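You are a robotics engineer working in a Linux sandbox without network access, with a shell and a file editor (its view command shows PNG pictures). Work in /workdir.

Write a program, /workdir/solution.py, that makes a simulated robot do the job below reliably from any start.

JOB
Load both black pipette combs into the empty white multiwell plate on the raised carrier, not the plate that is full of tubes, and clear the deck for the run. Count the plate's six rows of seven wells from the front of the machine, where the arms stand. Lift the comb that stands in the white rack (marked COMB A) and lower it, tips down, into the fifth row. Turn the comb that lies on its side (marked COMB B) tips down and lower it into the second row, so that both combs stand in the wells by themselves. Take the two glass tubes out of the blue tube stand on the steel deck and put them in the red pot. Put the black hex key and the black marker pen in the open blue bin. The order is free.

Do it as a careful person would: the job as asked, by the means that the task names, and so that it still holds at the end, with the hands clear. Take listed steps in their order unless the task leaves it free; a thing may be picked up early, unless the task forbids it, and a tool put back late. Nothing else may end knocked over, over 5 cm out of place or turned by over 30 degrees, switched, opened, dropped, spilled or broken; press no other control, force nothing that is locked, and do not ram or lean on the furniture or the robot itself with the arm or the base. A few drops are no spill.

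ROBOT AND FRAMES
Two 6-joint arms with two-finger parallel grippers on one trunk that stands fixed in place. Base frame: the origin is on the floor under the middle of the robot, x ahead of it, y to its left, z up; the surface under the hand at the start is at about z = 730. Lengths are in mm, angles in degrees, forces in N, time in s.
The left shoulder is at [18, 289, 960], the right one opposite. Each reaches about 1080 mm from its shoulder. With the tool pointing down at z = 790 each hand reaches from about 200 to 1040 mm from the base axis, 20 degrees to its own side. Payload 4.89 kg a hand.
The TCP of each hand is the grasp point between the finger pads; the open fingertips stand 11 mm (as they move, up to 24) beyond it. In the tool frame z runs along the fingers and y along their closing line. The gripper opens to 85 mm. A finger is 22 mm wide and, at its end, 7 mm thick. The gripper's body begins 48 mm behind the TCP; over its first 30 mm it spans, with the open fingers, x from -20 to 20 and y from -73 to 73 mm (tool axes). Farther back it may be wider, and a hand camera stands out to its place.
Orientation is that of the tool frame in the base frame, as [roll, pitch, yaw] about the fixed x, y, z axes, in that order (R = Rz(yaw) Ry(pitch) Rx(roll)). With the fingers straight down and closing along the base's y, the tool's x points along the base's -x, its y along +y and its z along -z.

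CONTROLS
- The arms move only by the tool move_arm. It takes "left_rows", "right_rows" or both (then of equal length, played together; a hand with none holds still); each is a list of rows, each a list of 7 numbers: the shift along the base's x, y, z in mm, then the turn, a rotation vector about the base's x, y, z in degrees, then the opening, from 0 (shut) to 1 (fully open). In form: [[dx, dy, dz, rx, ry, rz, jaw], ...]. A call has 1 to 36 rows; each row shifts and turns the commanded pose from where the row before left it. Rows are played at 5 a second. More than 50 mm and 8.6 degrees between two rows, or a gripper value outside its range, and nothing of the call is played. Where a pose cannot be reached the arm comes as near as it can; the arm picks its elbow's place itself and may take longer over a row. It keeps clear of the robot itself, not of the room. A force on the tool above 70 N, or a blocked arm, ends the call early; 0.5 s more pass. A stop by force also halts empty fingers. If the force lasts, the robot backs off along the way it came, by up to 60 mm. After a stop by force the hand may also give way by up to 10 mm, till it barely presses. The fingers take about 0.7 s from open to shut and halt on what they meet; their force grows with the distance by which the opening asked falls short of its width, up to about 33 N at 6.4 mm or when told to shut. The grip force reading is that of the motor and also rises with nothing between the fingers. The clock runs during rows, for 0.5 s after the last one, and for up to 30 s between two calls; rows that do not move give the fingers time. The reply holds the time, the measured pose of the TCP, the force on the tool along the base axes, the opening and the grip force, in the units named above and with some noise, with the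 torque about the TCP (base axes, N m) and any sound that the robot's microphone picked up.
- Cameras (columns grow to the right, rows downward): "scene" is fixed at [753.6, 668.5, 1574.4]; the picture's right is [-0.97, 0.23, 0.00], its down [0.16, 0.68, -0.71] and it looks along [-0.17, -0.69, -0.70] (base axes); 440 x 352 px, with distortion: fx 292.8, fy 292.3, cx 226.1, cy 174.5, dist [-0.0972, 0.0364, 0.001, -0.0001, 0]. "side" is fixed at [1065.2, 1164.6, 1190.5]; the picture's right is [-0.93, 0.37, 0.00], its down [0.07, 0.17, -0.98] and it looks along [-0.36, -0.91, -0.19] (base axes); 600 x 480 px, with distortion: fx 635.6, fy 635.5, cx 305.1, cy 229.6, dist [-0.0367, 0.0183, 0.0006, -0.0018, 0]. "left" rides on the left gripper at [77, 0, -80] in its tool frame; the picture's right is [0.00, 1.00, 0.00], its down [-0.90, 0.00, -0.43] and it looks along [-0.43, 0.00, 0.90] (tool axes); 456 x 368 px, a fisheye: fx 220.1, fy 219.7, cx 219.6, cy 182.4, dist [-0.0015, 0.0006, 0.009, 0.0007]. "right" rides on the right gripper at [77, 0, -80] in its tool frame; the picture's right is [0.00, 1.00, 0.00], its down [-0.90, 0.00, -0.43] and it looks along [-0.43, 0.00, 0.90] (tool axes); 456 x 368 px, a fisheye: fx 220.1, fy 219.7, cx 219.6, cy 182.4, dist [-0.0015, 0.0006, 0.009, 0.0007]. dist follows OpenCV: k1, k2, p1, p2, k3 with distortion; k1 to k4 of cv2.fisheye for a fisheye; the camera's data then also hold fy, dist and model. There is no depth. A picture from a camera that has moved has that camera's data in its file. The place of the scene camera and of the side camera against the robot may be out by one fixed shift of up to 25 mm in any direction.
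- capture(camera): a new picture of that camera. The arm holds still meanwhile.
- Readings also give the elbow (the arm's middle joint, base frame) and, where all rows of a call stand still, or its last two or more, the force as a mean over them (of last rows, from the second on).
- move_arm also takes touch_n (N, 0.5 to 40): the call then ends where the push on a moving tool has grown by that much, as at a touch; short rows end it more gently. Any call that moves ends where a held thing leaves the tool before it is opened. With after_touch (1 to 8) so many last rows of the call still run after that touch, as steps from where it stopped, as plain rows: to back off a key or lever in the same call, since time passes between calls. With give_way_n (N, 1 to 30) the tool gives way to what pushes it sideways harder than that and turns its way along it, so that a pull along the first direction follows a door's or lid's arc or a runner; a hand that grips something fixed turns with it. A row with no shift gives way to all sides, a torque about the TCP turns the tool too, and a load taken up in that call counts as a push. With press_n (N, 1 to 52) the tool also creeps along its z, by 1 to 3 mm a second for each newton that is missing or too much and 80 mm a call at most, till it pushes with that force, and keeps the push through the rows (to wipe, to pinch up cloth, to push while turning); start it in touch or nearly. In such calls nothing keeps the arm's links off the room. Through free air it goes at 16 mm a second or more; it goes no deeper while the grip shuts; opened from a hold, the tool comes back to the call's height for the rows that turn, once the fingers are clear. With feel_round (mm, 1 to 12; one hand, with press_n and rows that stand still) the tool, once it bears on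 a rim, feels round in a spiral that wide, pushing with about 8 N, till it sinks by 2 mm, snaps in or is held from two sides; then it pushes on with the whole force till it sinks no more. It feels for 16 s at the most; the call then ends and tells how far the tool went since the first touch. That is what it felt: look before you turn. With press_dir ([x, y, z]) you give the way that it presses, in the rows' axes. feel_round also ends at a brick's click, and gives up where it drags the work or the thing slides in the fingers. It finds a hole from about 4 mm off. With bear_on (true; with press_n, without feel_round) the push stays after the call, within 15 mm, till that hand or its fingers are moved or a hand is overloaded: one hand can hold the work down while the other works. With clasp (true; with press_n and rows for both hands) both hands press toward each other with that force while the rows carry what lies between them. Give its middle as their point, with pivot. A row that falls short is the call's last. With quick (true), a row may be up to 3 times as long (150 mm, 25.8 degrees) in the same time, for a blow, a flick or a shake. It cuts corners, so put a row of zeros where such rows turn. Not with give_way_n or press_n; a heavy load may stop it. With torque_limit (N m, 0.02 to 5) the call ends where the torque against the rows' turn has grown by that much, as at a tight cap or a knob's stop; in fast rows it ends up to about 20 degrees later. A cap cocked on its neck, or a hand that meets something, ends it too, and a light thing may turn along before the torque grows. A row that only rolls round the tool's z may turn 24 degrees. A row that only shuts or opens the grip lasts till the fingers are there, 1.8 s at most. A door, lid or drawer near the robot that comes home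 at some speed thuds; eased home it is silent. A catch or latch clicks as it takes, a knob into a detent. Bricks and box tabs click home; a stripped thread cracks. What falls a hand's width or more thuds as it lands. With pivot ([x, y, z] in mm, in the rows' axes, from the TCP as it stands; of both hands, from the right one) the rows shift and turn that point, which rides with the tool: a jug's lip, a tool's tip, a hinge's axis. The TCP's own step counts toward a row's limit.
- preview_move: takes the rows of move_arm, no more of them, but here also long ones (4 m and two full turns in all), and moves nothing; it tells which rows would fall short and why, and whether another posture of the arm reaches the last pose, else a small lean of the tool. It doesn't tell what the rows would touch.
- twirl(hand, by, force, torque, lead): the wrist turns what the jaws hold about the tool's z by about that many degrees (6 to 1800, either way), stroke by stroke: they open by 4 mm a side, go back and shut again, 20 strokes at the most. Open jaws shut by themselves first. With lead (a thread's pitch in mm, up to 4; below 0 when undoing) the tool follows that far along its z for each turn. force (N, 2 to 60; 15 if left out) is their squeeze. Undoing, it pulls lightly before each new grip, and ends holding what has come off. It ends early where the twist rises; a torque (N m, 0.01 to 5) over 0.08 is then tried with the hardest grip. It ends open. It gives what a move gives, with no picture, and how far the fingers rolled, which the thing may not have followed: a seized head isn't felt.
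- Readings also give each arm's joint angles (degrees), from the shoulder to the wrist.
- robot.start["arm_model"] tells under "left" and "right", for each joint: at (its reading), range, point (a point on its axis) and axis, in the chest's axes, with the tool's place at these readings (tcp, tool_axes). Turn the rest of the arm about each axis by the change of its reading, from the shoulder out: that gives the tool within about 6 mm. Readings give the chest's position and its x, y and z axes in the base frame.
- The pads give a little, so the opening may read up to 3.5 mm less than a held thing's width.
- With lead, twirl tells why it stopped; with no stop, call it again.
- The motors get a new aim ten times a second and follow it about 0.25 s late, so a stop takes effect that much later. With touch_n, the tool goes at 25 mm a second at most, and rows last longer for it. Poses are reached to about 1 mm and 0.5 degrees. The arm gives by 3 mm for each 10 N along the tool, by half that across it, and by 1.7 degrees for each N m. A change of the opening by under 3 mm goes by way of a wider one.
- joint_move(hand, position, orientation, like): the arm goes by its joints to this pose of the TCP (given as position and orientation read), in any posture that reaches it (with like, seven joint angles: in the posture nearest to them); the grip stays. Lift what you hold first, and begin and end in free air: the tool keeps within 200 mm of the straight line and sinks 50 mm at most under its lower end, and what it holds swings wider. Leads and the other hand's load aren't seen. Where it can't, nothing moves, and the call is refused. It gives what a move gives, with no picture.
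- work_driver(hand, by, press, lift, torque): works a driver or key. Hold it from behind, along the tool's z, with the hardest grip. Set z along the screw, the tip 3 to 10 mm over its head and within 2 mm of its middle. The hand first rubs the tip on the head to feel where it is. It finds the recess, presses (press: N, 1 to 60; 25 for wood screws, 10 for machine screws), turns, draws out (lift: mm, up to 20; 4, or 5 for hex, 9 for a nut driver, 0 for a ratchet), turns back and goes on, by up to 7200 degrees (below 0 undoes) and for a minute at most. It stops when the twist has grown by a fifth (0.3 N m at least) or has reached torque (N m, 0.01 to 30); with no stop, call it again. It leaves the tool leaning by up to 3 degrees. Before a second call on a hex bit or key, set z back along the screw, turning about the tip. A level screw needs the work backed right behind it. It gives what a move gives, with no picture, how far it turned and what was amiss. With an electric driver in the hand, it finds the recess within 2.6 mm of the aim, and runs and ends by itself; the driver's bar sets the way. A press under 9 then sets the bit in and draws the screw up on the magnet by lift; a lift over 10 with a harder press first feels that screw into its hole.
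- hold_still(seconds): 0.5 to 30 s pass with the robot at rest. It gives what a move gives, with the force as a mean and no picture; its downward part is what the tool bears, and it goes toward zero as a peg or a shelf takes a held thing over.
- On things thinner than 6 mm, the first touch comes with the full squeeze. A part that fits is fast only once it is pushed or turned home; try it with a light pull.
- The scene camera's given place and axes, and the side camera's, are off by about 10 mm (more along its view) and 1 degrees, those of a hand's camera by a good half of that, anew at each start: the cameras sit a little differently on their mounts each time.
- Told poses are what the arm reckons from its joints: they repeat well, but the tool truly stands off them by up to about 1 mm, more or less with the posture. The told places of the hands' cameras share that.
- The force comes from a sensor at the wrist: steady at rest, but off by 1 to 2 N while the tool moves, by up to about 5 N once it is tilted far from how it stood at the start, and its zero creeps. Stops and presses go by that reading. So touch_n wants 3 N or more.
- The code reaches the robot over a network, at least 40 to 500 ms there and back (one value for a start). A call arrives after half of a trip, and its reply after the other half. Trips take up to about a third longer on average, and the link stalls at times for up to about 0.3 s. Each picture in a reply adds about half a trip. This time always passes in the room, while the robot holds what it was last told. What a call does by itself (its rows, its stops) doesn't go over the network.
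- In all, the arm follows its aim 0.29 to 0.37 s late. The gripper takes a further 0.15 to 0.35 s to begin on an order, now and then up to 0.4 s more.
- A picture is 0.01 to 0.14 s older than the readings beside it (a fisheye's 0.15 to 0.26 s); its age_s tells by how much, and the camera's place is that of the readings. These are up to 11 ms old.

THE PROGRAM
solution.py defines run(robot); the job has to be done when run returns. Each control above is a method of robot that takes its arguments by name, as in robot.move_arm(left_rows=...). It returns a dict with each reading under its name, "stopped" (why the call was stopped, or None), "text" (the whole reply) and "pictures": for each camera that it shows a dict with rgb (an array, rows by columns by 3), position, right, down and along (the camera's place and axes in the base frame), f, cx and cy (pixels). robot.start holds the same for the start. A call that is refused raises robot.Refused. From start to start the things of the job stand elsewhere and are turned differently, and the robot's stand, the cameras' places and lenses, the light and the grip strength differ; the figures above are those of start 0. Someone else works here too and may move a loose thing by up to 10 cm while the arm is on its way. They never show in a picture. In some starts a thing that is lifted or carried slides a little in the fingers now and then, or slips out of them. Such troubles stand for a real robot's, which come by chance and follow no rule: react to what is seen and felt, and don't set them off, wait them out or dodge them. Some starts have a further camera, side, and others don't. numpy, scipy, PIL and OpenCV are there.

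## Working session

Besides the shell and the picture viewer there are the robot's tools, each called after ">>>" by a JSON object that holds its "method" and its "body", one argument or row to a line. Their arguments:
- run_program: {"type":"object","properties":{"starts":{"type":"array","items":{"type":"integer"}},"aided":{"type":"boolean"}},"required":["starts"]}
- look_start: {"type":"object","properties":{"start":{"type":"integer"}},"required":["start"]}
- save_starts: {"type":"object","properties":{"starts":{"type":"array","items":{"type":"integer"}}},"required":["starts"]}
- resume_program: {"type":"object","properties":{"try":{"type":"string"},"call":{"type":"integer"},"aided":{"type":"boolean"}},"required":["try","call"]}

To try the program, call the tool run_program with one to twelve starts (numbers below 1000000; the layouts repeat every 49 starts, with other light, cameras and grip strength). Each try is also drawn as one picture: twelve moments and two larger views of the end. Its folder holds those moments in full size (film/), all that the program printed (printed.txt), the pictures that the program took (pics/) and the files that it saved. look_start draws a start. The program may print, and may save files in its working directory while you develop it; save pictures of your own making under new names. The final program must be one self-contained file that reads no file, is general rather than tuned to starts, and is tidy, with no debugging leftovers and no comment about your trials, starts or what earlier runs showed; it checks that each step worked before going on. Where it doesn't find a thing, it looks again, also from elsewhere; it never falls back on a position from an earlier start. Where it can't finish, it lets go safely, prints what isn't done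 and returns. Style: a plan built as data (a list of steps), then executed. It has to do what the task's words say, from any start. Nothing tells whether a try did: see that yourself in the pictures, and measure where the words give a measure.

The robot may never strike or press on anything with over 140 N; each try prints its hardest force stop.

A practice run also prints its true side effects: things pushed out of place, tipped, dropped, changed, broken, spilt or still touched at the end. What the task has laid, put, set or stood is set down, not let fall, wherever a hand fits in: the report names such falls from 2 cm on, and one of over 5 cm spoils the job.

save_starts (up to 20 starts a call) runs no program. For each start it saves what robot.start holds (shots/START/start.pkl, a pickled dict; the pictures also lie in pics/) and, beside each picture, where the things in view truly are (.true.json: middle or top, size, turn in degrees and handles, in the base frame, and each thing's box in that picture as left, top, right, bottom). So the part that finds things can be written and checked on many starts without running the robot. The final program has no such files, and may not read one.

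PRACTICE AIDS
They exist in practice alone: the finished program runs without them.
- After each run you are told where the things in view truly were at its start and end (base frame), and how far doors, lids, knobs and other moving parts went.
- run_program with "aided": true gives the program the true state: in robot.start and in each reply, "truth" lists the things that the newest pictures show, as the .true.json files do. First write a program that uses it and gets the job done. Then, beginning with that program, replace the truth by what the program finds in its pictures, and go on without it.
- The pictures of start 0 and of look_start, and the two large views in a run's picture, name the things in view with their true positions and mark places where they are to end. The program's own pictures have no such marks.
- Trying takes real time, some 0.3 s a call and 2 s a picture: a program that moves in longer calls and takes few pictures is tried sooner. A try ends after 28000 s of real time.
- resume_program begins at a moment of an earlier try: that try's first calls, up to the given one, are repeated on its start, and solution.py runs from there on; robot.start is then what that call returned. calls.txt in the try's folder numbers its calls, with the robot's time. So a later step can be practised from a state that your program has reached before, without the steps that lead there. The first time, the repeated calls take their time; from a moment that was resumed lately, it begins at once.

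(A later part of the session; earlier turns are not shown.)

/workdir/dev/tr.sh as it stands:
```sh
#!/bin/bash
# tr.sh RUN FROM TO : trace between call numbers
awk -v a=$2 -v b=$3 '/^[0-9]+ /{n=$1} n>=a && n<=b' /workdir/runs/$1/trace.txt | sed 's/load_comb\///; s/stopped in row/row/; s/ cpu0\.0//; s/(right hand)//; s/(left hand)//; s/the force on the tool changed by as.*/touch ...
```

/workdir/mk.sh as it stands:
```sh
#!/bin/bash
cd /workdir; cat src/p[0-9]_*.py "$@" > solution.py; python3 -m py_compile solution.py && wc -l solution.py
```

View /workdir/tmp/b.png

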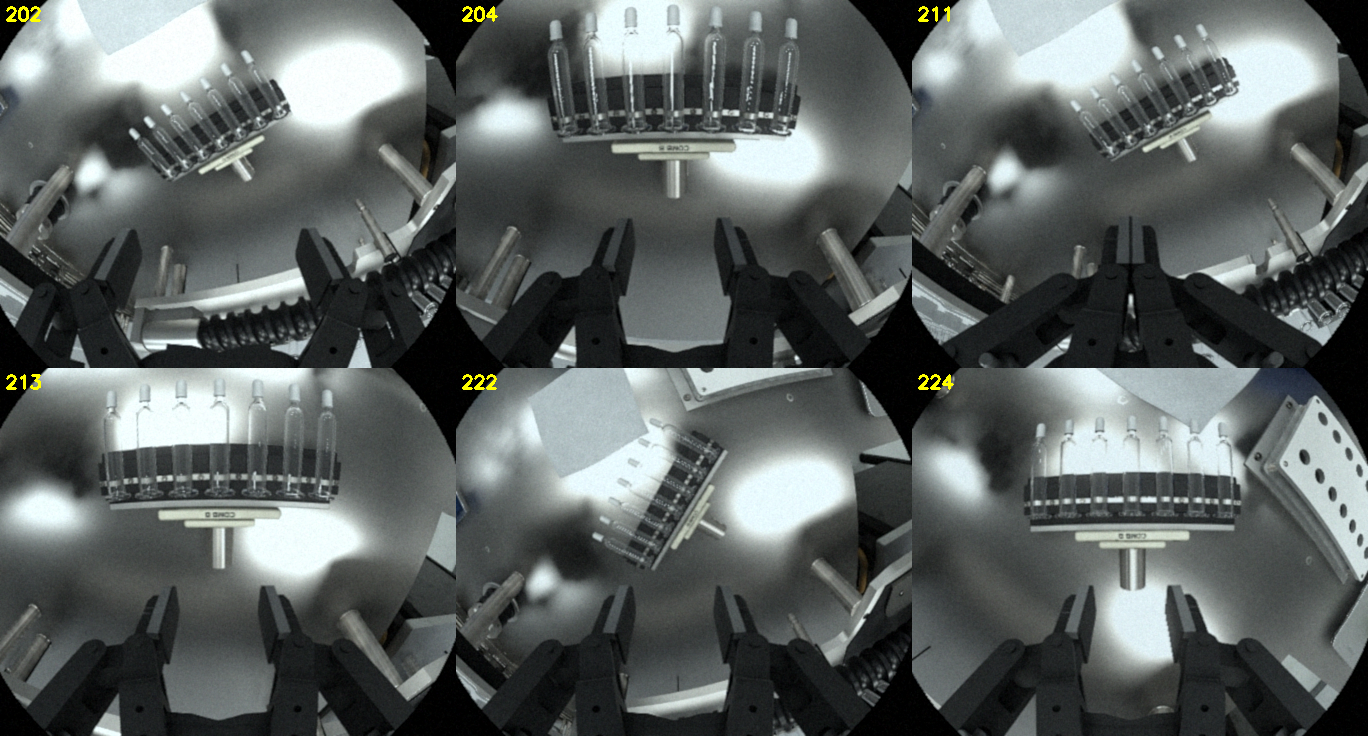

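View /workdir/tmp/a.png

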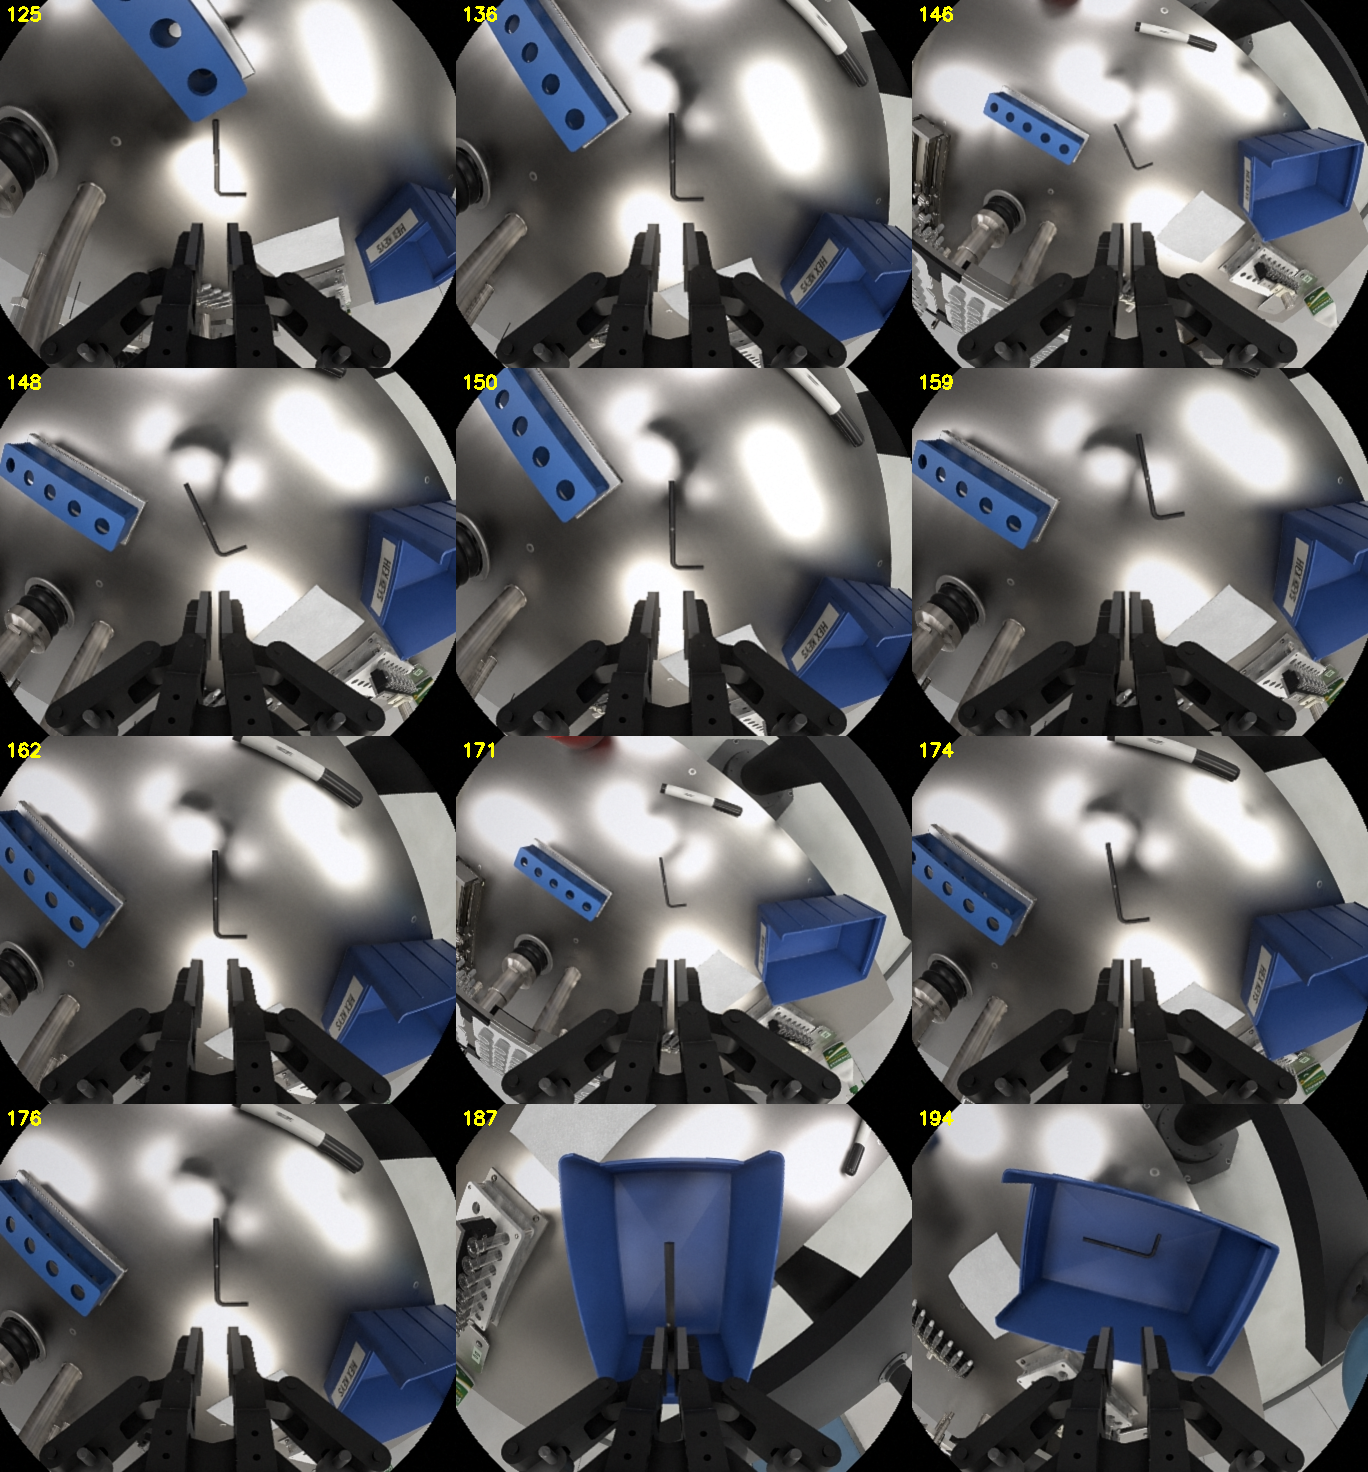

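```bash
cd /workdir && cp solution.py tmp/solution_clean_v1.py && rm -rf tmp/src_c8 && cp -r src tmp/src_c8 && ./mk.sh dev/spy.py && df -h /workdir | tail -1
```

```text
2115 solution.py
/dev/vda        252G  4.0G   78G   5% /
```

>>> {"method": "run_program", "body": {
  "starts": [205,216,217,218,219,220,221,222,223,224],
  "aided": true
}}

```text
start 205: the program ran to its end; ended at 559 s after 201 calls; force stops 0; side effects: none; picture: runs/032_start205/film.png
truly, at the start (base frame, mm): pipette comb middle [600.0, 390.0, 815.0], turned -90.0 degrees; left plate fifth row top [876.0, -133.0, 964.0], turned -90.0 degrees; pipette comb middle [865.0, 141.0, 751.0], turned -82.0 degrees; left plate second row top [785.0, -133.0, 964.0], turned -90.0 degrees; glass tube middle [600.0, -186.0, 788.0], turned -90.0 degrees; reject pot middle [352.0, -386.0, 773.0], turned 53.0 degrees; glass tube middle [600.0, -258.0, 788.0], turned -90.0 degrees; hex key middle [632.0, -95.0, 732.0], turned 58.0 degrees; parts bin middle [399.0, 193.0, 792.0], turned 45.0 degrees; marker pen middle [351.0, -138.0, 739.0], turned 112.0 degrees; glass tube middle [755.0, -328.0, 955.0], turned -90.0 degrees; glass tube middle [755.0, -300.0, 955.0], turned -90.0 degrees; glass tube middle [755.0, -357.0, 955.0], turned -90.0 degrees; glass tube middle [755.0, -385.0, 955.0], turned -90.0 degrees; glass tube middle [755.0, -414.0, 955.0], turned -90.0 degrees; glass tube middle [755.0, -442.0, 955.0], turned -90.0 degrees
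truly, at the end (base frame, mm): pipette comb middle [894.0, -133.0, 1043.0], turned -90.0 degrees; pipette comb middle [803.0, -133.0, 1043.0], turned -90.0 degrees; left plate second row top [786.0, -133.0, 964.0], turned -90.0 degrees; glass tube middle [341.0, -408.0, 778.0], turned -58.0 degrees; reject pot middle [352.0, -386.0, 773.0], turned 53.0 degrees; glass tube middle [376.0, -385.0, 778.0], turned -119.0 degrees; hex key middle [396.0, 172.0, 736.0], turned 134.0 degrees; parts bin middle [399.0, 193.0, 792.0], turned 45.0 degrees; marker pen middle [408.0, 198.0, 742.0], turned 135.0 degrees
truly, parts that move: plate carrier turns from 0 (shut) to 180 (open) degrees: 0 at the start, 0 to 0 on the way, -0 at the end; spray bottle trigger turns from 0 (shut) to 20 (open) degrees: -0 at the start, -0 to -0 on the way, -0 at the end; black feed screw turns from 0 (shut) to 360 (open) degrees: -0 at the start, -0 to -0 on the way, -0 at the end; digital scale tare button slides from 0 (shut) to 2 (open) mm: -0 at the start, -0 to -0 on the way, -0 at the end; reset button slides from 0 (shut) to 4 (open) mm: -0 at the start, -0 to -0 on the way, -0 at the end; lift column slides from 0 (shut) to 120 (open) mm: -0 at the start, -0 to -0 on the way, -0 at the end; far left machine door turns from 0 (shut) to 100 (open) degrees: 0 at the start, 0 to 0 on the way, 0 at the end; middle left machine door turns from 0 (shut) to 100 (open) degrees: 0 at the start, 0 to 0 on the way, 0 at the end
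[201] the job is done

start 216: the program ran to its end; ended at 635 s after 205 calls; force stops 0; side effects: none; picture: runs/032_start216/film.png
truly, at the start (base frame, mm): pipette comb middle [600.0, 290.0, 815.0], turned -90.0 degrees; left plate fifth row top [876.0, -233.0, 964.0], turned -90.0 degrees; pipette comb middle [865.0, 41.0, 751.0], turned -82.0 degrees; left plate second row top [785.0, -233.0, 964.0], turned -90.0 degrees; glass tube middle [600.0, -286.0, 788.0], turned -90.0 degrees; reject pot middle [458.0, -464.0, 773.0], turned 179.0 degrees; glass tube middle [600.0, -358.0, 788.0], turned -90.0 degrees; hex key middle [658.0, -140.0, 732.0], turned -77.0 degrees; parts bin middle [401.0, 38.0, 792.0], turned 85.0 degrees; marker pen middle [470.0, -121.0, 739.0], turned -136.0 degrees; glass tube middle [755.0, -400.0, 955.0], turned -90.0 degrees; glass tube middle [755.0, -428.0, 955.0], turned -90.0 degrees; glass tube middle [755.0, -457.0, 955.0], turned -90.0 degrees; glass tube middle [755.0, -485.0, 955.0], turned -90.0 degrees; glass tube middle [755.0, -514.0, 955.0], turned -90.0 degrees; glass tube middle [785.0, -400.0, 955.0], turned -90.0 degrees
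truly, at the end (base frame, mm): pipette comb middle [894.0, -233.0, 1043.0], turned -90.0 degrees; left plate fifth row top [877.0, -233.0, 964.0], turned -90.0 degrees; pipette comb middle [803.0, -233.0, 1043.0], turned -90.0 degrees; left plate second row top [786.0, -233.0, 964.0], turned -90.0 degrees; glass tube middle [434.0, -463.0, 778.0], turned -118.0 degrees; reject pot middle [458.0, -464.0, 773.0], turned 179.0 degrees; glass tube middle [482.0, -463.0, 778.0], turned -109.0 degrees; hex key middle [413.0, 17.0, 736.0], turned 175.0 degrees; parts bin middle [401.0, 38.0, 792.0], turned 85.0 degrees; marker pen middle [397.0, 43.0, 744.0], turned -5.0 degrees; spray bottle trigger middle [586.0, 752.0, 955.0], turned to -0.0 degrees (shut 0.0, open 20.0)
truly, parts that move: spray bottle trigger turns from 0 (shut) to 20 (open) degrees: -0 at the start, -0 to -0 on the way, -0 at the end; plate carrier turns from 0 (shut) to 180 (open) degrees: 0 at the start, 0 to 0 on the way, -0 at the end; black feed screw turns from 0 (shut) to 360 (open) degrees: -0 at the start, -0 to -0 on the way, -0 at the end; digital scale tare button slides from 0 (shut) to 2 (open) mm: -0 at the start, -0 to -0 on the way, -0 at the end; lift column slides from 0 (shut) to 120 (open) mm: -0 at the start, -0 to -0 on the way, -0 at the end; far left machine door turns from 0 (shut) to 100 (open) degrees: 0 at the start, 0 to 0 on the way, 0 at the end; middle left machine door turns from 0 (shut) to 100 (open) degrees: 0 at the start, 0 to 0 on the way, 0 at the end
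[205] the job is done

start 217: the program ran to its end; ended at 601 s after 194 calls; force stops 0; side effects: none; picture: runs/032_start217/film.png
truly, at the start (base frame, mm): pipette comb middle [600.0, 340.0, 815.0], turned -90.0 degrees; left plate fifth row top [876.0, -183.0, 964.0], turned -90.0 degrees; pipette comb middle [865.0, 91.0, 751.0], turned -82.0 degrees; left plate second row top [786.0, -183.0, 964.0], turned -90.0 degrees; glass tube middle [600.0, -236.0, 788.0], turned -90.0 degrees; reject pot middle [385.0, -173.0, 773.0], turned 145.0 degrees; glass tube middle [600.0, -308.0, 788.0], turned -90.0 degrees; hex key middle [478.0, -301.0, 732.0], turned -30.0 degrees; parts bin middle [410.0, 200.0, 792.0], turned 0.0 degrees; marker pen middle [347.0, 0.0, 739.0], turned 140.0 degrees; glass tube middle [755.0, -350.0, 955.0], turned -90.0 degrees; glass tube middle [755.0, -378.0, 955.0], turned -90.0 degrees; glass tube middle [786.0, -350.0, 955.0], turned -90.0 degrees; glass tube middle [755.0, -407.0, 955.0], turned -90.0 degrees; multiwell plate middle [831.0, -183.0, 989.0], turned -90.0 degrees; glass tube middle [786.0, -378.0, 955.0], turned -90.0 degrees
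truly, at the end (base frame, mm): pipette comb middle [894.0, -183.0, 1043.0], turned -90.0 degrees; pipette comb middle [803.0, -183.0, 1043.0], turned -90.0 degrees; left plate second row top [786.0, -183.0, 964.0], turned -90.0 degrees; glass tube middle [361.0, -170.0, 778.0], turned -119.0 degrees; reject pot middle [385.0, -173.0, 773.0], turned 145.0 degrees; glass tube middle [408.0, -175.0, 778.0], turned -119.0 degrees; hex key middle [393.0, 187.0, 736.0], turned 89.0 degrees; parts bin middle [410.0, 200.0, 792.0], turned 0.0 degrees; marker pen middle [411.0, 199.0, 748.0], turned 90.0 degrees; spray bottle trigger middle [586.0, 803.0, 955.0], turned to -0.0 degrees (shut 0.0, open 20.0)
truly, parts that move: spray bottle trigger turns from 0 (shut) to 20 (open) degrees: -0 at the start, -0 to -0 on the way, -0 at the end; plate carrier turns from 0 (shut) to 180 (open) degrees: 0 at the start, 0 to 0 on the way, -0 at the end; black feed screw turns from 0 (shut) to 360 (open) degrees: -0 at the start, -0 to -0 on the way, -0 at the end; digital scale tare button slides from 0 (shut) to 2 (open) mm: -0 at the start, -0 to -0 on the way, -0 at the end; middle left machine door turns from 0 (shut) to 100 (open) degrees: 0 at the start, 0 to 0 on the way, 0 at the end; lift column slides from 0 (shut) to 120 (open) mm: -0 at the start, -0 to -0 on the way, -0 at the end; far left machine door turns from 0 (shut) to 100 (open) degrees: 0 at the start, 0 to 0 on the way, 0 at the end
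[194] the job is done

start 218: the program ran to its end; ended at 548 s after 193 calls; force stops 0; side effects: none; picture: runs/032_start218/film.png
truly, at the start (base frame, mm): pipette comb middle [650.0, 390.0, 815.0], turned -90.0 degrees; left plate fifth row top [926.0, -133.0, 964.0], turned -90.0 degrees; pipette comb middle [915.0, 141.0, 751.0], turned -82.0 degrees; left plate second row top [835.0, -133.0, 964.0], turned -90.0 degrees; glass tube middle [650.0, -186.0, 788.0], turned -90.0 degrees; reject pot middle [447.0, -490.0, 773.0], turned -139.0 degrees; glass tube middle [650.0, -258.0, 788.0], turned -90.0 degrees; hex key middle [560.0, 49.0, 732.0], turned 93.0 degrees; parts bin middle [417.0, 233.0, 792.0], turned 5.0 degrees; marker pen middle [409.0, -164.0, 739.0], turned -66.0 degrees; glass tube middle [805.0, -300.0, 955.0], turned -90.0 degrees; glass tube middle [805.0, -328.0, 955.0], turned -90.0 degrees; glass tube middle [805.0, -357.0, 955.0], turned -90.0 degrees; glass tube middle [805.0, -385.0, 955.0], turned -90.0 degrees; glass tube middle [836.0, -300.0, 955.0], turned -90.0 degrees; glass tube middle [836.0, -329.0, 955.0], turned -90.0 degrees
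truly, at the end (base frame, mm): pipette comb middle [944.0, -134.0, 1043.0], turned -90.0 degrees; pipette comb middle [853.0, -133.0, 1043.0], turned -90.0 degrees; left plate second row top [836.0, -133.0, 964.0], turned -90.0 degrees; glass tube middle [424.0, -493.0, 778.0], turned -119.0 degrees; reject pot middle [447.0, -490.0, 773.0], turned -139.0 degrees; glass tube middle [471.0, -489.0, 777.0], turned -97.0 degrees; hex key middle [402.0, 219.0, 736.0], turned 94.0 degrees; parts bin middle [417.0, 233.0, 792.0], turned 5.0 degrees; marker pen middle [419.0, 230.0, 748.0], turned 95.0 degrees
truly, parts that move: plate carrier turns from 0 (shut) to 180 (open) degrees: 0 at the start, 0 to 0 on the way, -0 at the end; digital scale tare button slides from 0 (shut) to 2 (open) mm: -0 at the start, -0 to -0 on the way, -0 at the end; black feed screw turns from 0 (shut) to 360 (open) degrees: -0 at the start, -0 to -0 on the way, -0 at the end; spray bottle trigger turns from 0 (shut) to 20 (open) degrees: -0 at the start, -0 to -0 on the way, -0 at the end; reset button slides from 0 (shut) to 4 (open) mm: -0 at the start, -0 to -0 on the way, -0 at the end; feed button slides from 0 (shut) to 4 (open) mm: -0 at the start, -0 to -0 on the way, -0 at the end; main switch turns from 0 (shut) to 90 (open) degrees: 90 at the start, 90 to 90 on the way, 90 at the end; swap button slides from 0 (shut) to 4 (open) mm: -0 at the start, -0 to -0 on the way, -0 at the end
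[193] the job is done

start 219: the program ran to its end; ended at 773 s after 273 calls; force stops 0; side effects: none; picture: runs/032_start219/film.png
truly, at the start (base frame, mm): pipette comb middle [650.0, 340.0, 815.0], turned -90.0 degrees; left plate fifth row top [926.0, -183.0, 964.0], turned -90.0 degrees; pipette comb middle [915.0, 91.0, 751.0], turned -82.0 degrees; left plate second row top [835.0, -183.0, 964.0], turned -90.0 degrees; glass tube middle [650.0, -236.0, 788.0], turned -90.0 degrees; reject pot middle [430.0, -524.0, 773.0], turned 127.0 degrees; glass tube middle [650.0, -308.0, 788.0], turned -90.0 degrees; hex key middle [478.0, -128.0, 732.0], turned -105.0 degrees; parts bin middle [445.0, 145.0, 792.0], turned 102.0 degrees; marker pen middle [471.0, -282.0, 739.0], turned 106.0 degrees; glass tube middle [805.0, -378.0, 955.0], turned -90.0 degrees; glass tube middle [805.0, -350.0, 955.0], turned -90.0 degrees; glass tube middle [805.0, -407.0, 955.0], turned -90.0 degrees; glass tube middle [805.0, -435.0, 955.0], turned -90.0 degrees; glass tube middle [805.0, -464.0, 955.0], turned -90.0 degrees; glass tube middle [805.0, -492.0, 955.0], turned -90.0 degrees
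truly, at the end (base frame, mm): pipette comb middle [944.0, -183.0, 1043.0], turned -90.0 degrees; pipette comb middle [853.0, -183.0, 1043.0], turned -90.0 degrees; left plate second row top [836.0, -183.0, 964.0], turned -90.0 degrees; glass tube middle [406.0, -521.0, 778.0], turned -126.0 degrees; reject pot middle [430.0, -524.0, 773.0], turned 127.0 degrees; glass tube middle [453.0, -523.0, 778.0], turned -119.0 degrees; hex key middle [473.0, -137.0, 732.0], turned -109.0 degrees; parts bin middle [445.0, 145.0, 792.0], turned 102.0 degrees; marker pen middle [448.0, 146.0, 743.0], turned -168.0 degrees; spray bottle trigger middle [636.0, 802.0, 955.0], turned to -0.0 degrees (shut 0.0, open 20.0)
truly, parts that move: plate carrier turns from 0 (shut) to 180 (open) degrees: 0 at the start, 0 to 0 on the way, -0 at the end; spray bottle trigger turns from 0 (shut) to 20 (open) degrees: -0 at the start, -0 to -0 on the way, -0 at the end; black feed screw turns from 0 (shut) to 360 (open) degrees: -0 at the start, -0 to -0 on the way, -0 at the end; digital scale tare button slides from 0 (shut) to 2 (open) mm: -0 at the start, -0 to -0 on the way, -0 at the end; reset button slides from 0 (shut) to 4 (open) mm: -0 at the start, -0 to -0 on the way, -0 at the end; feed button slides from 0 (shut) to 4 (open) mm: -0 at the start, -0 to -0 on the way, -0 at the end; main switch turns from 0 (shut) to 90 (open) degrees: 90 at the start, 90 to 90 on the way, 90 at the end; lift column slides from 0 (shut) to 120 (open) mm: -0 at the start, -0 to -0 on the way, -0 at the end
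[100] hex key into the bin: the key slipped out of the fingers
[101] right arm: stopped in row 5 (right hand): the held thing left the tool; the commanded pose is now the measured one
[113] hex key into the bin: the key slipped out of the fingers
[114] right arm: stopped in row 5 (right hand): the held thing left the tool; the commanded pose is now the measured one
[126] hex key into the bin: the key slipped out of the fingers
[127] right arm: stopped in row 5 (right hand): the held thing left the tool; the commanded pose is now the measured one
[139] hex key into the bin: the key slipped out of the fingers
[140] right arm: stopped in row 5 (right hand): the held thing left the tool; the commanded pose is now the measured one
[152] hex key into the bin: the key slipped out of the fingers
[165] hex key into the bin: the key slipped out of the fingers
[166] right arm: stopped in row 5 (right hand): the held thing left the tool; the commanded pose is now the measured one
[178] hex key into the bin: the key slipped out of the fingers
[179] right arm: stopped in row 5 (right hand): the held thing left the tool; the commanded pose is now the measured one
[191] hex key into the bin: the key slipped out of the fingers
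[192] right arm: stopped in row 5 (right hand): the held thing left the tool; the commanded pose is now the measured one
[273] not done: hex key into the bin

start 220: the program ran to its end; ended at 659 s after 221 calls; force stops 0; side effects: none; picture: runs/032_start220/film.png
truly, at the start (base frame, mm): pipette comb middle [550.0, 390.0, 815.0], turned -90.0 degrees; left plate fifth row top [826.0, -133.0, 964.0], turned -90.0 degrees; pipette comb middle [815.0, 141.0, 751.0], turned -82.0 degrees; left plate second row top [735.0, -133.0, 964.0], turned -90.0 degrees; glass tube middle [550.0, -186.0, 788.0], turned -90.0 degrees; reject pot middle [337.0, -217.0, 773.0], turned 4.0 degrees; glass tube middle [550.0, -258.0, 788.0], turned -90.0 degrees; hex key middle [423.0, 35.0, 732.0], turned 3.0 degrees; parts bin middle [342.0, 209.0, 792.0], turned 140.0 degrees; marker pen middle [355.0, -63.0, 739.0], turned -29.0 degrees; glass tube middle [705.0, -300.0, 955.0], turned -90.0 degrees; glass tube middle [705.0, -328.0, 955.0], turned -90.0 degrees; glass tube middle [705.0, -357.0, 955.0], turned -90.0 degrees; glass tube middle [736.0, -300.0, 955.0], turned -90.0 degrees; glass tube middle [705.0, -385.0, 955.0], turned -90.0 degrees; glass tube middle [736.0, -329.0, 955.0], turned -90.0 degrees
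truly, at the end (base frame, mm): pipette comb middle [844.0, -133.0, 1043.0], turned -90.0 degrees; left plate fifth row top [827.0, -133.0, 964.0], turned -90.0 degrees; pipette comb middle [753.0, -133.0, 1043.0], turned -90.0 degrees; left plate second row top [736.0, -133.0, 964.0], turned -90.0 degrees; glass tube middle [313.0, -216.0, 778.0], turned -119.0 degrees; reject pot middle [337.0, -217.0, 773.0], turned 4.0 degrees; glass tube middle [361.0, -217.0, 778.0], turned -119.0 degrees; hex key middle [364.0, 210.0, 736.0], turned 51.0 degrees; parts bin middle [342.0, 209.0, 792.0], turned 140.0 degrees; marker pen middle [358.0, 227.0, 748.0], turned 50.0 degrees; spray bottle trigger middle [536.0, 852.0, 955.0], turned to -0.0 degrees (shut 0.0, open 20.0)
truly, parts that move: plate carrier turns from 0 (shut) to 180 (open) degrees: 0 at the start, 0 to 0 on the way, -0 at the end; spray bottle trigger turns from 0 (shut) to 20 (open) degrees: -0 at the start, -0 to -0 on the way, -0 at the end; black feed screw turns from 0 (shut) to 360 (open) degrees: -0 at the start, -0 to -0 on the way, -0 at the end; digital scale tare button slides from 0 (shut) to 2 (open) mm: -0 at the start, -0 to -0 on the way, -0 at the end; middle left machine door turns from 0 (shut) to 100 (open) degrees: 0 at the start, 0 to 0 on the way, 0 at the end; lift column slides from 0 (shut) to 120 (open) mm: -0 at the start, -0 to -0 on the way, -0 at the end
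[106] hex key into the bin: the key slipped out of the fingers
[221] the job is done

start 221: the program ran to its end; ended at 631 s after 232 calls; force stops 0; side effects: none; picture: runs/032_start221/film.png
truly, at the start (base frame, mm): pipette comb middle [600.0, 290.0, 815.0], turned -90.0 degrees; left plate fifth row top [876.0, -233.0, 964.0], turned -90.0 degrees; pipette comb middle [865.0, 41.0, 751.0], turned -82.0 degrees; left plate second row top [786.0, -233.0, 964.0], turned -90.0 degrees; glass tube middle [600.0, -286.0, 788.0], turned -90.0 degrees; reject pot middle [461.0, -272.0, 773.0], turned 152.0 degrees; glass tube middle [600.0, -358.0, 788.0], turned -90.0 degrees; hex key middle [649.0, -116.0, 732.0], turned -59.0 degrees; parts bin middle [425.0, 119.0, 792.0], turned -16.0 degrees; marker pen middle [336.0, -132.0, 739.0], turned -69.0 degrees; glass tube middle [755.0, -400.0, 955.0], turned -90.0 degrees; glass tube middle [755.0, -428.0, 955.0], turned -90.0 degrees; glass tube middle [755.0, -457.0, 955.0], turned -90.0 degrees; glass tube middle [755.0, -485.0, 955.0], turned -90.0 degrees; glass tube middle [786.0, -400.0, 955.0], turned -90.0 degrees; glass tube middle [755.0, -513.0, 955.0], turned -90.0 degrees
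truly, at the end (base frame, mm): pipette comb middle [894.0, -233.0, 1043.0], turned -90.0 degrees; left plate fifth row top [877.0, -233.0, 964.0], turned -90.0 degrees; pipette comb middle [803.0, -233.0, 1043.0], turned -90.0 degrees; left plate second row top [786.0, -233.0, 964.0], turned -90.0 degrees; glass tube middle [437.0, -271.0, 778.0], turned -119.0 degrees; reject pot middle [461.0, -272.0, 773.0], turned 152.0 degrees; glass tube middle [485.0, -274.0, 778.0], turned -124.0 degrees; hex key middle [649.0, -116.0, 732.0], turned -59.0 degrees; parts bin middle [425.0, 119.0, 792.0], turned -16.0 degrees; marker pen middle [426.0, 116.0, 743.0], turned 74.0 degrees; spray bottle trigger middle [586.0, 753.0, 955.0], turned to -0.0 degrees (shut 0.0, open 20.0)
truly, parts that move: spray bottle trigger turns from 0 (shut) to 20 (open) degrees: -0 at the start, -0 to -0 on the way, -0 at the end; plate carrier turns from 0 (shut) to 180 (open) degrees: 0 at the start, 0 to 0 on the way, -0 at the end; digital scale tare button slides from 0 (shut) to 2 (open) mm: -0 at the start, -0 to -0 on the way, -0 at the end; black feed screw turns from 0 (shut) to 360 (open) degrees: -0 at the start, -0 to -0 on the way, -0 at the end; middle left machine door turns from 0 (shut) to 100 (open) degrees: 0 at the start, 0 to 0 on the way, 0 at the end; far left machine door turns from 0 (shut) to 100 (open) degrees: 0 at the start, 0 to 0 on the way, 0 at the end
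[94] hex key into the bin: the key is no longer there
[102] hex key into the bin: the key is no longer there
[110] hex key into the bin: the key is no longer there
[118] hex key into the bin: the key is no longer there
[126] hex key into the bin: the key is no longer there
[134] hex key into the bin: the key is no longer there
[142] hex key into the bin: the key is no longer there
[150] hex key into the bin: the key is no longer there
[232] not done: hex key into the bin

start 222: the program ran to its end; ended at 665 s after 234 calls; force stops 0; side effects: none; picture: runs/032_start222/film.png
truly, at the start (base frame, mm): pipette comb middle [600.0, 340.0, 815.0], turned -90.0 degrees; left plate fifth row top [876.0, -183.0, 964.0], turned -90.0 degrees; pipette comb middle [865.0, 91.0, 751.0], turned -82.0 degrees; left plate second row top [785.0, -183.0, 964.0], turned -90.0 degrees; glass tube middle [600.0, -236.0, 788.0], turned -90.0 degrees; reject pot middle [441.0, -483.0, 773.0], turned 170.0 degrees; glass tube middle [600.0, -308.0, 788.0], turned -90.0 degrees; hex key middle [621.0, -83.0, 732.0], turned -142.0 degrees; parts bin middle [393.0, 91.0, 792.0], turned 173.0 degrees; marker pen middle [317.0, -116.0, 739.0], turned 103.0 degrees; glass tube middle [755.0, -350.0, 955.0], turned -90.0 degrees; glass tube middle [755.0, -378.0, 955.0], turned -90.0 degrees; glass tube middle [755.0, -407.0, 955.0], turned -90.0 degrees; glass tube middle [786.0, -350.0, 955.0], turned -90.0 degrees; glass tube middle [755.0, -435.0, 955.0], turned -90.0 degrees; glass tube middle [786.0, -379.0, 955.0], turned -90.0 degrees
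truly, at the end (base frame, mm): pipette comb middle [894.0, -183.0, 1043.0], turned -90.0 degrees; left plate fifth row top [877.0, -183.0, 964.0], turned -90.0 degrees; pipette comb middle [803.0, -183.0, 1043.0], turned -90.0 degrees; left plate second row top [786.0, -183.0, 964.0], turned -90.0 degrees; glass tube middle [465.0, -487.0, 778.0], turned -119.0 degrees; reject pot middle [441.0, -483.0, 773.0], turned 170.0 degrees; glass tube middle [417.0, -482.0, 778.0], turned -120.0 degrees; hex key middle [379.0, 127.0, 736.0], turned 82.0 degrees; parts bin middle [393.0, 91.0, 792.0], turned 173.0 degrees; marker pen middle [398.0, 93.0, 744.0], turned -98.0 degrees
truly, parts that move: plate carrier turns from 0 (shut) to 180 (open) degrees: 0 at the start, 0 to 0 on the way, -0 at the end; spray bottle trigger turns from 0 (shut) to 20 (open) degrees: -0 at the start, -0 to -0 on the way, -0 at the end; black feed screw turns from 0 (shut) to 360 (open) degrees: -0 at the start, -0 to -0 on the way, -0 at the end; digital scale tare button slides from 0 (shut) to 2 (open) mm: -0 at the start, -0 to -0 on the way, -0 at the end; reset button slides from 0 (shut) to 4 (open) mm: -0 at the start, -0 to -0 on the way, -0 at the end; lift column slides from 0 (shut) to 120 (open) mm: -0 at the start, -0 to -0 on the way, -0 at the end; far left machine door turns from 0 (shut) to 100 (open) degrees: 0 at the start, 0 to 0 on the way, 0 at the end; middle left machine door turns from 0 (shut) to 100 (open) degrees: 0 at the start, 0 to 0 on the way, 0 at the end
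[103] hex key into the bin: the key slipped out of the fingers
[104] right arm: stopped in row 4 (right hand): the held thing left the tool; the commanded pose is now the measured one
[118] hex key into the bin: the fingers missed the key
[130] hex key into the bin: the key slipped out of the fingers
[131] right arm: stopped in row 4 (right hand): the held thing left the tool; the commanded pose is now the measured one
[234] the job is done

start 223: the program ran to its end; ended at 510 s after 185 calls; force stops 0; side effects: none; picture: runs/032_start223/film.png
truly, at the start (base frame, mm): pipette comb middle [650.0, 290.0, 815.0], turned -90.0 degrees; left plate fifth row top [926.0, -233.0, 964.0], turned -90.0 degrees; pipette comb middle [915.0, 41.0, 751.0], turned -82.0 degrees; left plate second row top [836.0, -233.0, 964.0], turned -90.0 degrees; glass tube middle [650.0, -286.0, 788.0], turned -90.0 degrees; reject pot middle [517.0, -476.0, 773.0], turned -3.0 degrees; glass tube middle [650.0, -358.0, 788.0], turned -90.0 degrees; hex key middle [468.0, -277.0, 732.0], turned -55.0 degrees; parts bin middle [451.0, 126.0, 792.0], turned 51.0 degrees; marker pen middle [404.0, -166.0, 739.0], turned 143.0 degrees
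truly, at the end (base frame, mm): pipette comb middle [944.0, -234.0, 1043.0], turned -90.0 degrees; left plate fifth row top [927.0, -234.0, 964.0], turned -90.0 degrees; pipette comb middle [853.0, -234.0, 1043.0], turned -90.0 degrees; left plate second row top [836.0, -234.0, 964.0], turned -90.0 degrees; glass tube middle [493.0, -478.0, 777.0], turned -138.0 degrees; reject pot middle [517.0, -476.0, 773.0], turned -3.0 degrees; glass tube middle [541.0, -478.0, 778.0], turned -120.0 degrees; hex key middle [474.0, 115.0, 736.0], turned -52.0 degrees; parts bin middle [451.0, 126.0, 792.0], turned 51.0 degrees; marker pen middle [454.0, 125.0, 748.0], turned 141.0 degrees; spray bottle trigger middle [636.0, 753.0, 955.0], turned to -0.0 degrees (shut 0.0, open 20.0)
truly, parts that move: spray bottle trigger turns from 0 (shut) to 20 (open) degrees: -0 at the start, -0 to -0 on the way, -0 at the end; plate carrier turns from 0 (shut) to 180 (open) degrees: 0 at the start, 0 to 0 on the way, -0 at the end; digital scale tare button slides from 0 (shut) to 2 (open) mm: -0 at the start, -0 to -0 on the way, -0 at the end; black feed screw turns from 0 (shut) to 360 (open) degrees: -0 at the start, -0 to -0 on the way, -0 at the end; lift column slides from 0 (shut) to 120 (open) mm: -0 at the start, -0 to -0 on the way, -0 at the end
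[107] hex key into the bin: the key slipped out of the fingers
[185] the job is done

start 224: the program ran to its end; ended at 667 s after 211 calls; force stops 0; side effects: none; picture: runs/032_start224/film.png
truly, at the start (base frame, mm): pipette comb middle [600.0, 290.0, 815.0], turned -90.0 degrees; left plate fifth row top [876.0, -233.0, 964.0], turned -90.0 degrees; pipette comb middle [865.0, 41.0, 751.0], turned -82.0 degrees; left plate second row top [786.0, -233.0, 964.0], turned -90.0 degrees; glass tube middle [600.0, -286.0, 788.0], turned -90.0 degrees; reject pot middle [341.0, -557.0, 773.0], turned 144.0 degrees; glass tube middle [600.0, -358.0, 788.0], turned -90.0 degrees; hex key middle [489.0, -287.0, 732.0], turned 5.0 degrees; parts bin middle [409.0, 123.0, 792.0], turned 107.0 degrees; marker pen middle [428.0, -34.0, 739.0], turned -25.0 degrees; glass tube middle [755.0, -400.0, 955.0], turned -90.0 degrees; glass tube middle [755.0, -428.0, 955.0], turned -90.0 degrees; glass tube middle [755.0, -457.0, 955.0], turned -90.0 degrees; glass tube middle [786.0, -400.0, 955.0], turned -90.0 degrees; glass tube middle [786.0, -428.0, 955.0], turned -90.0 degrees; glass tube middle [755.0, -485.0, 955.0], turned -90.0 degrees
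truly, at the end (base frame, mm): pipette comb middle [894.0, -233.0, 1043.0], turned -90.0 degrees; left plate fifth row top [877.0, -233.0, 964.0], turned -90.0 degrees; pipette comb middle [803.0, -233.0, 1043.0], turned -90.0 degrees; left plate second row top [786.0, -233.0, 964.0], turned -90.0 degrees; glass tube middle [364.0, -553.0, 778.0], turned -120.0 degrees; reject pot middle [341.0, -557.0, 773.0], turned 144.0 degrees; glass tube middle [317.0, -555.0, 778.0], turned -120.0 degrees; hex key middle [439.0, 146.0, 736.0], turned 174.0 degrees; parts bin middle [409.0, 123.0, 792.0], turned 107.0 degrees; marker pen middle [417.0, 125.0, 747.0], turned 16.0 degrees; spray bottle trigger middle [586.0, 753.0, 955.0], turned to -0.0 degrees (shut 0.0, open 20.0)
truly, parts that move: spray bottle trigger turns from 0 (shut) to 20 (open) degrees: -0 at the start, -0 to -0 on the way, -0 at the end; plate carrier turns from 0 (shut) to 180 (open) degrees: 0 at the start, 0 to 0 on the way, -0 at the end; black feed screw turns from 0 (shut) to 360 (open) degrees: -0 at the start, -0 to -0 on the way, -0 at the end; digital scale tare button slides from 0 (shut) to 2 (open) mm: -0 at the start, -0 to -0 on the way, -0 at the end; reset button slides from 0 (shut) to 4 (open) mm: -0 at the start, -0 to -0 on the way, -0 at the end; feed button slides from 0 (shut) to 4 (open) mm: -0 at the start, -0 to -0 on the way, -0 at the end; main switch turns from 0 (shut) to 90 (open) degrees: 90 at the start, 90 to 90 on the way, 90 at the end; lift column slides from 0 (shut) to 120 (open) mm: -0 at the start, -0 to -0 on the way, -0 at the end
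[99] hex key into the bin: the fingers missed the key
[112] hex key into the bin: the key slipped out of the fingers
[132] hex key into the bin: the key slipped out of the fingers
[211] the job is done
```

```bash
cd /workdir && dev/tr.sh 032_start219 86 128 230
```

```text
86 t268 r attempt/discard_tube/lower/feel n13 -> [407.7 -524.1 833.4] F[0.2 -0.3 -0.8] T[0.06 -0.04 0.0] gap22.8 g16.6 STOP row 13 : touch
      note: tube [420.4 -523.6 733.0] yaw-30.5 z[-0.118 -0.001 0.993] ERR[-38.0 -0.7 0.7] tyaw-119.0 tilt19/6.7
87 t270 r attempt/discard_tube/let_go/grip/stay n3 -> [407.7 -524.1 833.4] F[-0.1 -0.2 -1.1] T[0.04 -0.02 -0.01] gap31.2 g0.1
88 t272 r attempt/discard_tube/let_go/line n8 -> [407.1 -523.9 943.2] F[0.3 -0.2 -1.5] T[0.04 0.01 -0.01] gap31.2 g0.2
      note: tube None
89 t275 r attempt/discard_tube/one_more_in_pot/look_at/travel n7 -> [459.9 -532.4 914.1] F[0.0 -0.1 -0.2] T[-0.01 0.02 -0.02] gap31.2 g0.0
90 PIC33 right attempt/discard_tube/one_more_in_pot/look_at
      note: pot [430.0 -523.8 730.0] yaw0.0  ERR[0.0 0.2 -0.0] tyaw127.0 tilt0/0.0
      accept: pot 0.75 True
      one_more_in_pot: True 0.224 cpu0.6
## done: second tube into the pot
91 t280 r attempt/stow/locate/look_closely/look_at/travel n16 -> [494.9 -117.3 876.6] F[0.6 -0.1 0.0] T[-0.01 0.09 -0.01] gap31.2 g0.2
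92 PIC34 right attempt/stow/locate/look_closely/look_at
      note: key [463.6 -124.1 730.0] yaw-104.6  ERR[0.6 0.0 0.5] tyaw-105.0 tilt0/0.0
      accept: key 0.66 True
93 t286 r attempt/stow/pinch/approach/travel n23 -> [460.0 -137.5 854.7] F[0.3 -0.3 -0.5] T[0.03 0.03 -0.02] gap14.1 g0.0
94 PIC35 right attempt/stow/pinch/approach
      note: key [463.4 -124.0 730.0] yaw-104.7  ERR[0.4 0.1 0.5] tyaw-105.0 tilt0/0.0
      accept: key 0.74 True
95 t289 r attempt/stow/pinch/close_in/line n5 -> [460.7 -137.4 807.6] F[0.2 -0.2 -0.3] T[0.03 0.02 0.0] gap14.1 g0.0
96 t292 r attempt/stow/pinch/close_in/feel n10 -> [459.3 -137.1 761.0] F[0.3 -0.3 0.2] T[0.04 0.05 -0.01] gap14.1 g0.0
97 t294 r attempt/stow/pinch/feel n12 -> [459.0 -137.7 754.2] F[-0.1 0.3 0.6] T[-0.02 -0.01 -0.03] gap14.1 g0.5 STOP row 10 : touch
98 t296 r attempt/stow/pinch/press n4 -> [459.0 -137.7 754.1] F[-1.1 -0.9 5.2] T[0.02 0.03 -0.01] gap14.1 g0.0
99 t298 r attempt/stow/pinch/take/grip/stay n3 -> [458.9 -137.6 754.2] F[-1.5 -0.8 7.9] T[-0.03 0.06 -0.05] gap6.3 g41.7
      note: key None
100 t301 r attempt/stow/seat_key n11 -> [458.1 -143.9 760.2] F[-2.4 -0.5 18.6] T[-0.03 0.13 -0.01] gap0.0 g33.4
      note: key None
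## hex key into the bin: the key slipped out of the fingers
101 t302 r attempt/recover/line n9 -> [456.3 -148.0 769.6] F[0.1 -0.1 0.1] T[0.03 0.01 -0.01] gap3.9 g0.1 STOP row 5 : the held thing left the tool; the comma
## right arm: row 5 : the held thing left the tool; the commanded pose is now the measured one
102 t308 r attempt/stow/locate/look_at/travel n23 -> [466.4 -137.8 1018.6] F[0.3 -0.5 -0.6] T[0.08 0.04 -0.03] gap3.9 g0.0
103 PIC36 right attempt/stow/locate/look_at
      spot: key 0.86 cpu1.1
      spot: key 0.23 cpu1.0
      note: key [461.8 -126.1 730.0] yaw-105.6  ERR[-0.3 -1.3 0.5] tyaw-105.0 tilt0/0.0
      accept: key 0.86 True
104 t314 r attempt/stow/locate/look_closely/look_at/travel n8 -> [494.1 -118.6 876.8] F[0.3 -0.3 0.2] T[0.01 0.03 -0.02] gap3.9 g0.0
105 PIC37 right attempt/stow/locate/look_closely/look_at
      note: key [462.3 -125.2 730.0] yaw-105.2  ERR[0.2 -0.3 0.5] tyaw-105.0 tilt0/0.0
      accept: key 0.68 True
106 t320 r attempt/stow/pinch/approach/travel n23 -> [459.0 -139.3 853.8] F[0.5 0.1 0.0] T[-0.01 0.08 -0.02] gap14.7 g0.1
107 PIC38 right attempt/stow/pinch/approach
      note: key [462.4 -125.5 730.0] yaw-105.1  ERR[0.3 -0.6 0.5] tyaw-105.0 tilt0/0.0
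      accept: key 0.66 True
108 t323 r attempt/stow/pinch/close_in/line n5 -> [458.8 -138.5 808.2] F[0.3 -0.1 0.2] T[0.01 0.04 -0.02] gap14.7 g0.2
109 t326 r attempt/stow/pinch/close_in/feel n10 -> [458.1 -139.9 760.8] F[0.2 -0.7 -0.4] T[0.1 0.04 -0.03] gap14.7 g0.1
110 t328 r attempt/stow/pinch/feel n12 -> [459.4 -139.3 754.1] F[0.3 -0.4 -0.3] T[0.07 0.03 -0.02] gap14.7 g0.1 STOP row 10 : touch
111 t330 r attempt/stow/pinch/press n4 -> [459.4 -139.3 754.0] F[-0.9 -0.8 5.0] T[0.01 0.08 -0.02] gap14.7 g0.0
112 t332 r attempt/stow/pinch/take/grip/stay n3 -> [459.3 -139.1 754.0] F[-0.9 -0.8 5.4] T[0.07 0.06 -0.01] gap6.3 g41.2
      note: key None
113 t335 r attempt/stow/seat_key n10 -> [458.2 -145.4 760.2] F[-1.8 0.6 18.8] T[-0.04 0.06 -0.03] gap0.0 g32.6
      note: key None
## hex key into the bin: the key slipped out of the fingers
114 t336 r attempt/recover/line n9 -> [456.2 -149.9 769.9] F[1.3 0.1 -0.3] T[0.01 0.15 0.02] gap3.9 g0.0 STOP row 5 : the held thing left the tool; the comma
## right arm: row 5 : the held thing left the tool; the commanded pose is now the measured one
115 t342 r attempt/stow/locate/look_at/travel n23 -> [464.6 -139.1 1018.7] F[0.0 -0.3 -0.8] T[0.05 -0.01 -0.02] gap3.9 g0.0
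116 PIC39 right attempt/stow/locate/look_at
      spot: key 0.86 cpu1.1
      spot: key 0.21 cpu1.1
      note: key [461.8 -127.2 730.0] yaw-105.9  ERR[-0.3 -0.5 0.5] tyaw-106.0 tilt0/0.0
      accept: key 0.86 True
117 t347 r attempt/stow/locate/look_closely/look_at/travel n8 -> [493.7 -118.8 876.9] F[0.5 -0.4 0.3] T[0.06 0.07 -0.03] gap3.9 g0.0
118 PIC40 right attempt/stow/locate/look_closely/look_at
      note: key [461.9 -126.8 730.0] yaw-105.6  ERR[-0.2 0.1 0.5] tyaw-106.0 tilt0/0.0
      accept: key 0.68 True
119 t354 r attempt/stow/pinch/approach/travel n23 -> [458.8 -140.1 854.4] F[0.1 -0.3 0.1] T[0.03 0.01 -0.01] gap14.7 g0.1
120 PIC41 right attempt/stow/pinch/approach
      note: key [462.3 -126.1 730.0] yaw-105.4  ERR[0.3 0.8 0.5] tyaw-106.0 tilt0/0.0
      accept: key 0.72 True
121 t356 r attempt/stow/pinch/close_in/line n5 -> [458.9 -139.9 807.5] F[0.6 -0.3 0.2] T[0.04 0.08 -0.02] gap14.7 g0.0
122 t359 r attempt/stow/pinch/close_in/feel n10 -> [459.0 -139.9 760.2] F[0.0 -0.4 0.3] T[0.05 0.0 -0.02] gap14.7 g0.0
123 t362 r attempt/stow/pinch/feel n11 -> [459.3 -139.9 754.3] F[-0.2 -0.6 -0.1] T[0.09 -0.01 -0.01] gap14.7 g0.1 STOP row 10 : touch
124 t364 r attempt/stow/pinch/press n4 -> [459.3 -140.0 754.2] F[0.5 1.4 4.3] T[0.06 0.04 -0.04] gap14.7 g0.1
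125 t366 r attempt/stow/pinch/take/grip/stay n3 -> [459.3 -139.9 754.2] F[-0.3 -0.6 5.4] T[0.01 0.12 0.03] gap6.3 g40.8
      note: key None
126 t369 r attempt/stow/seat_key n11 -> [457.5 -145.6 760.2] F[-0.9 1.6 18.6] T[-0.04 0.13 0.0] gap0.0 g32.6
      note: key None
## hex key into the bin: the key slipped out of the fingers
127 t370 r attempt/recover/line n9 -> [455.8 -151.0 769.4] F[0.6 -0.6 -0.2] T[0.08 0.08 0.04] gap3.9 g0.2 STOP row 5 : the held thing left the tool; the comma
## right arm: row 5 : the held thing left the tool; the commanded pose is now the measured one
128 t376 r attempt/stow/locate/look_at/travel n23 -> [464.5 -138.7 1018.7] F[0.1 -0.2 -0.5] T[0.04 0.01 -0.03] gap3.9 g0.1
```

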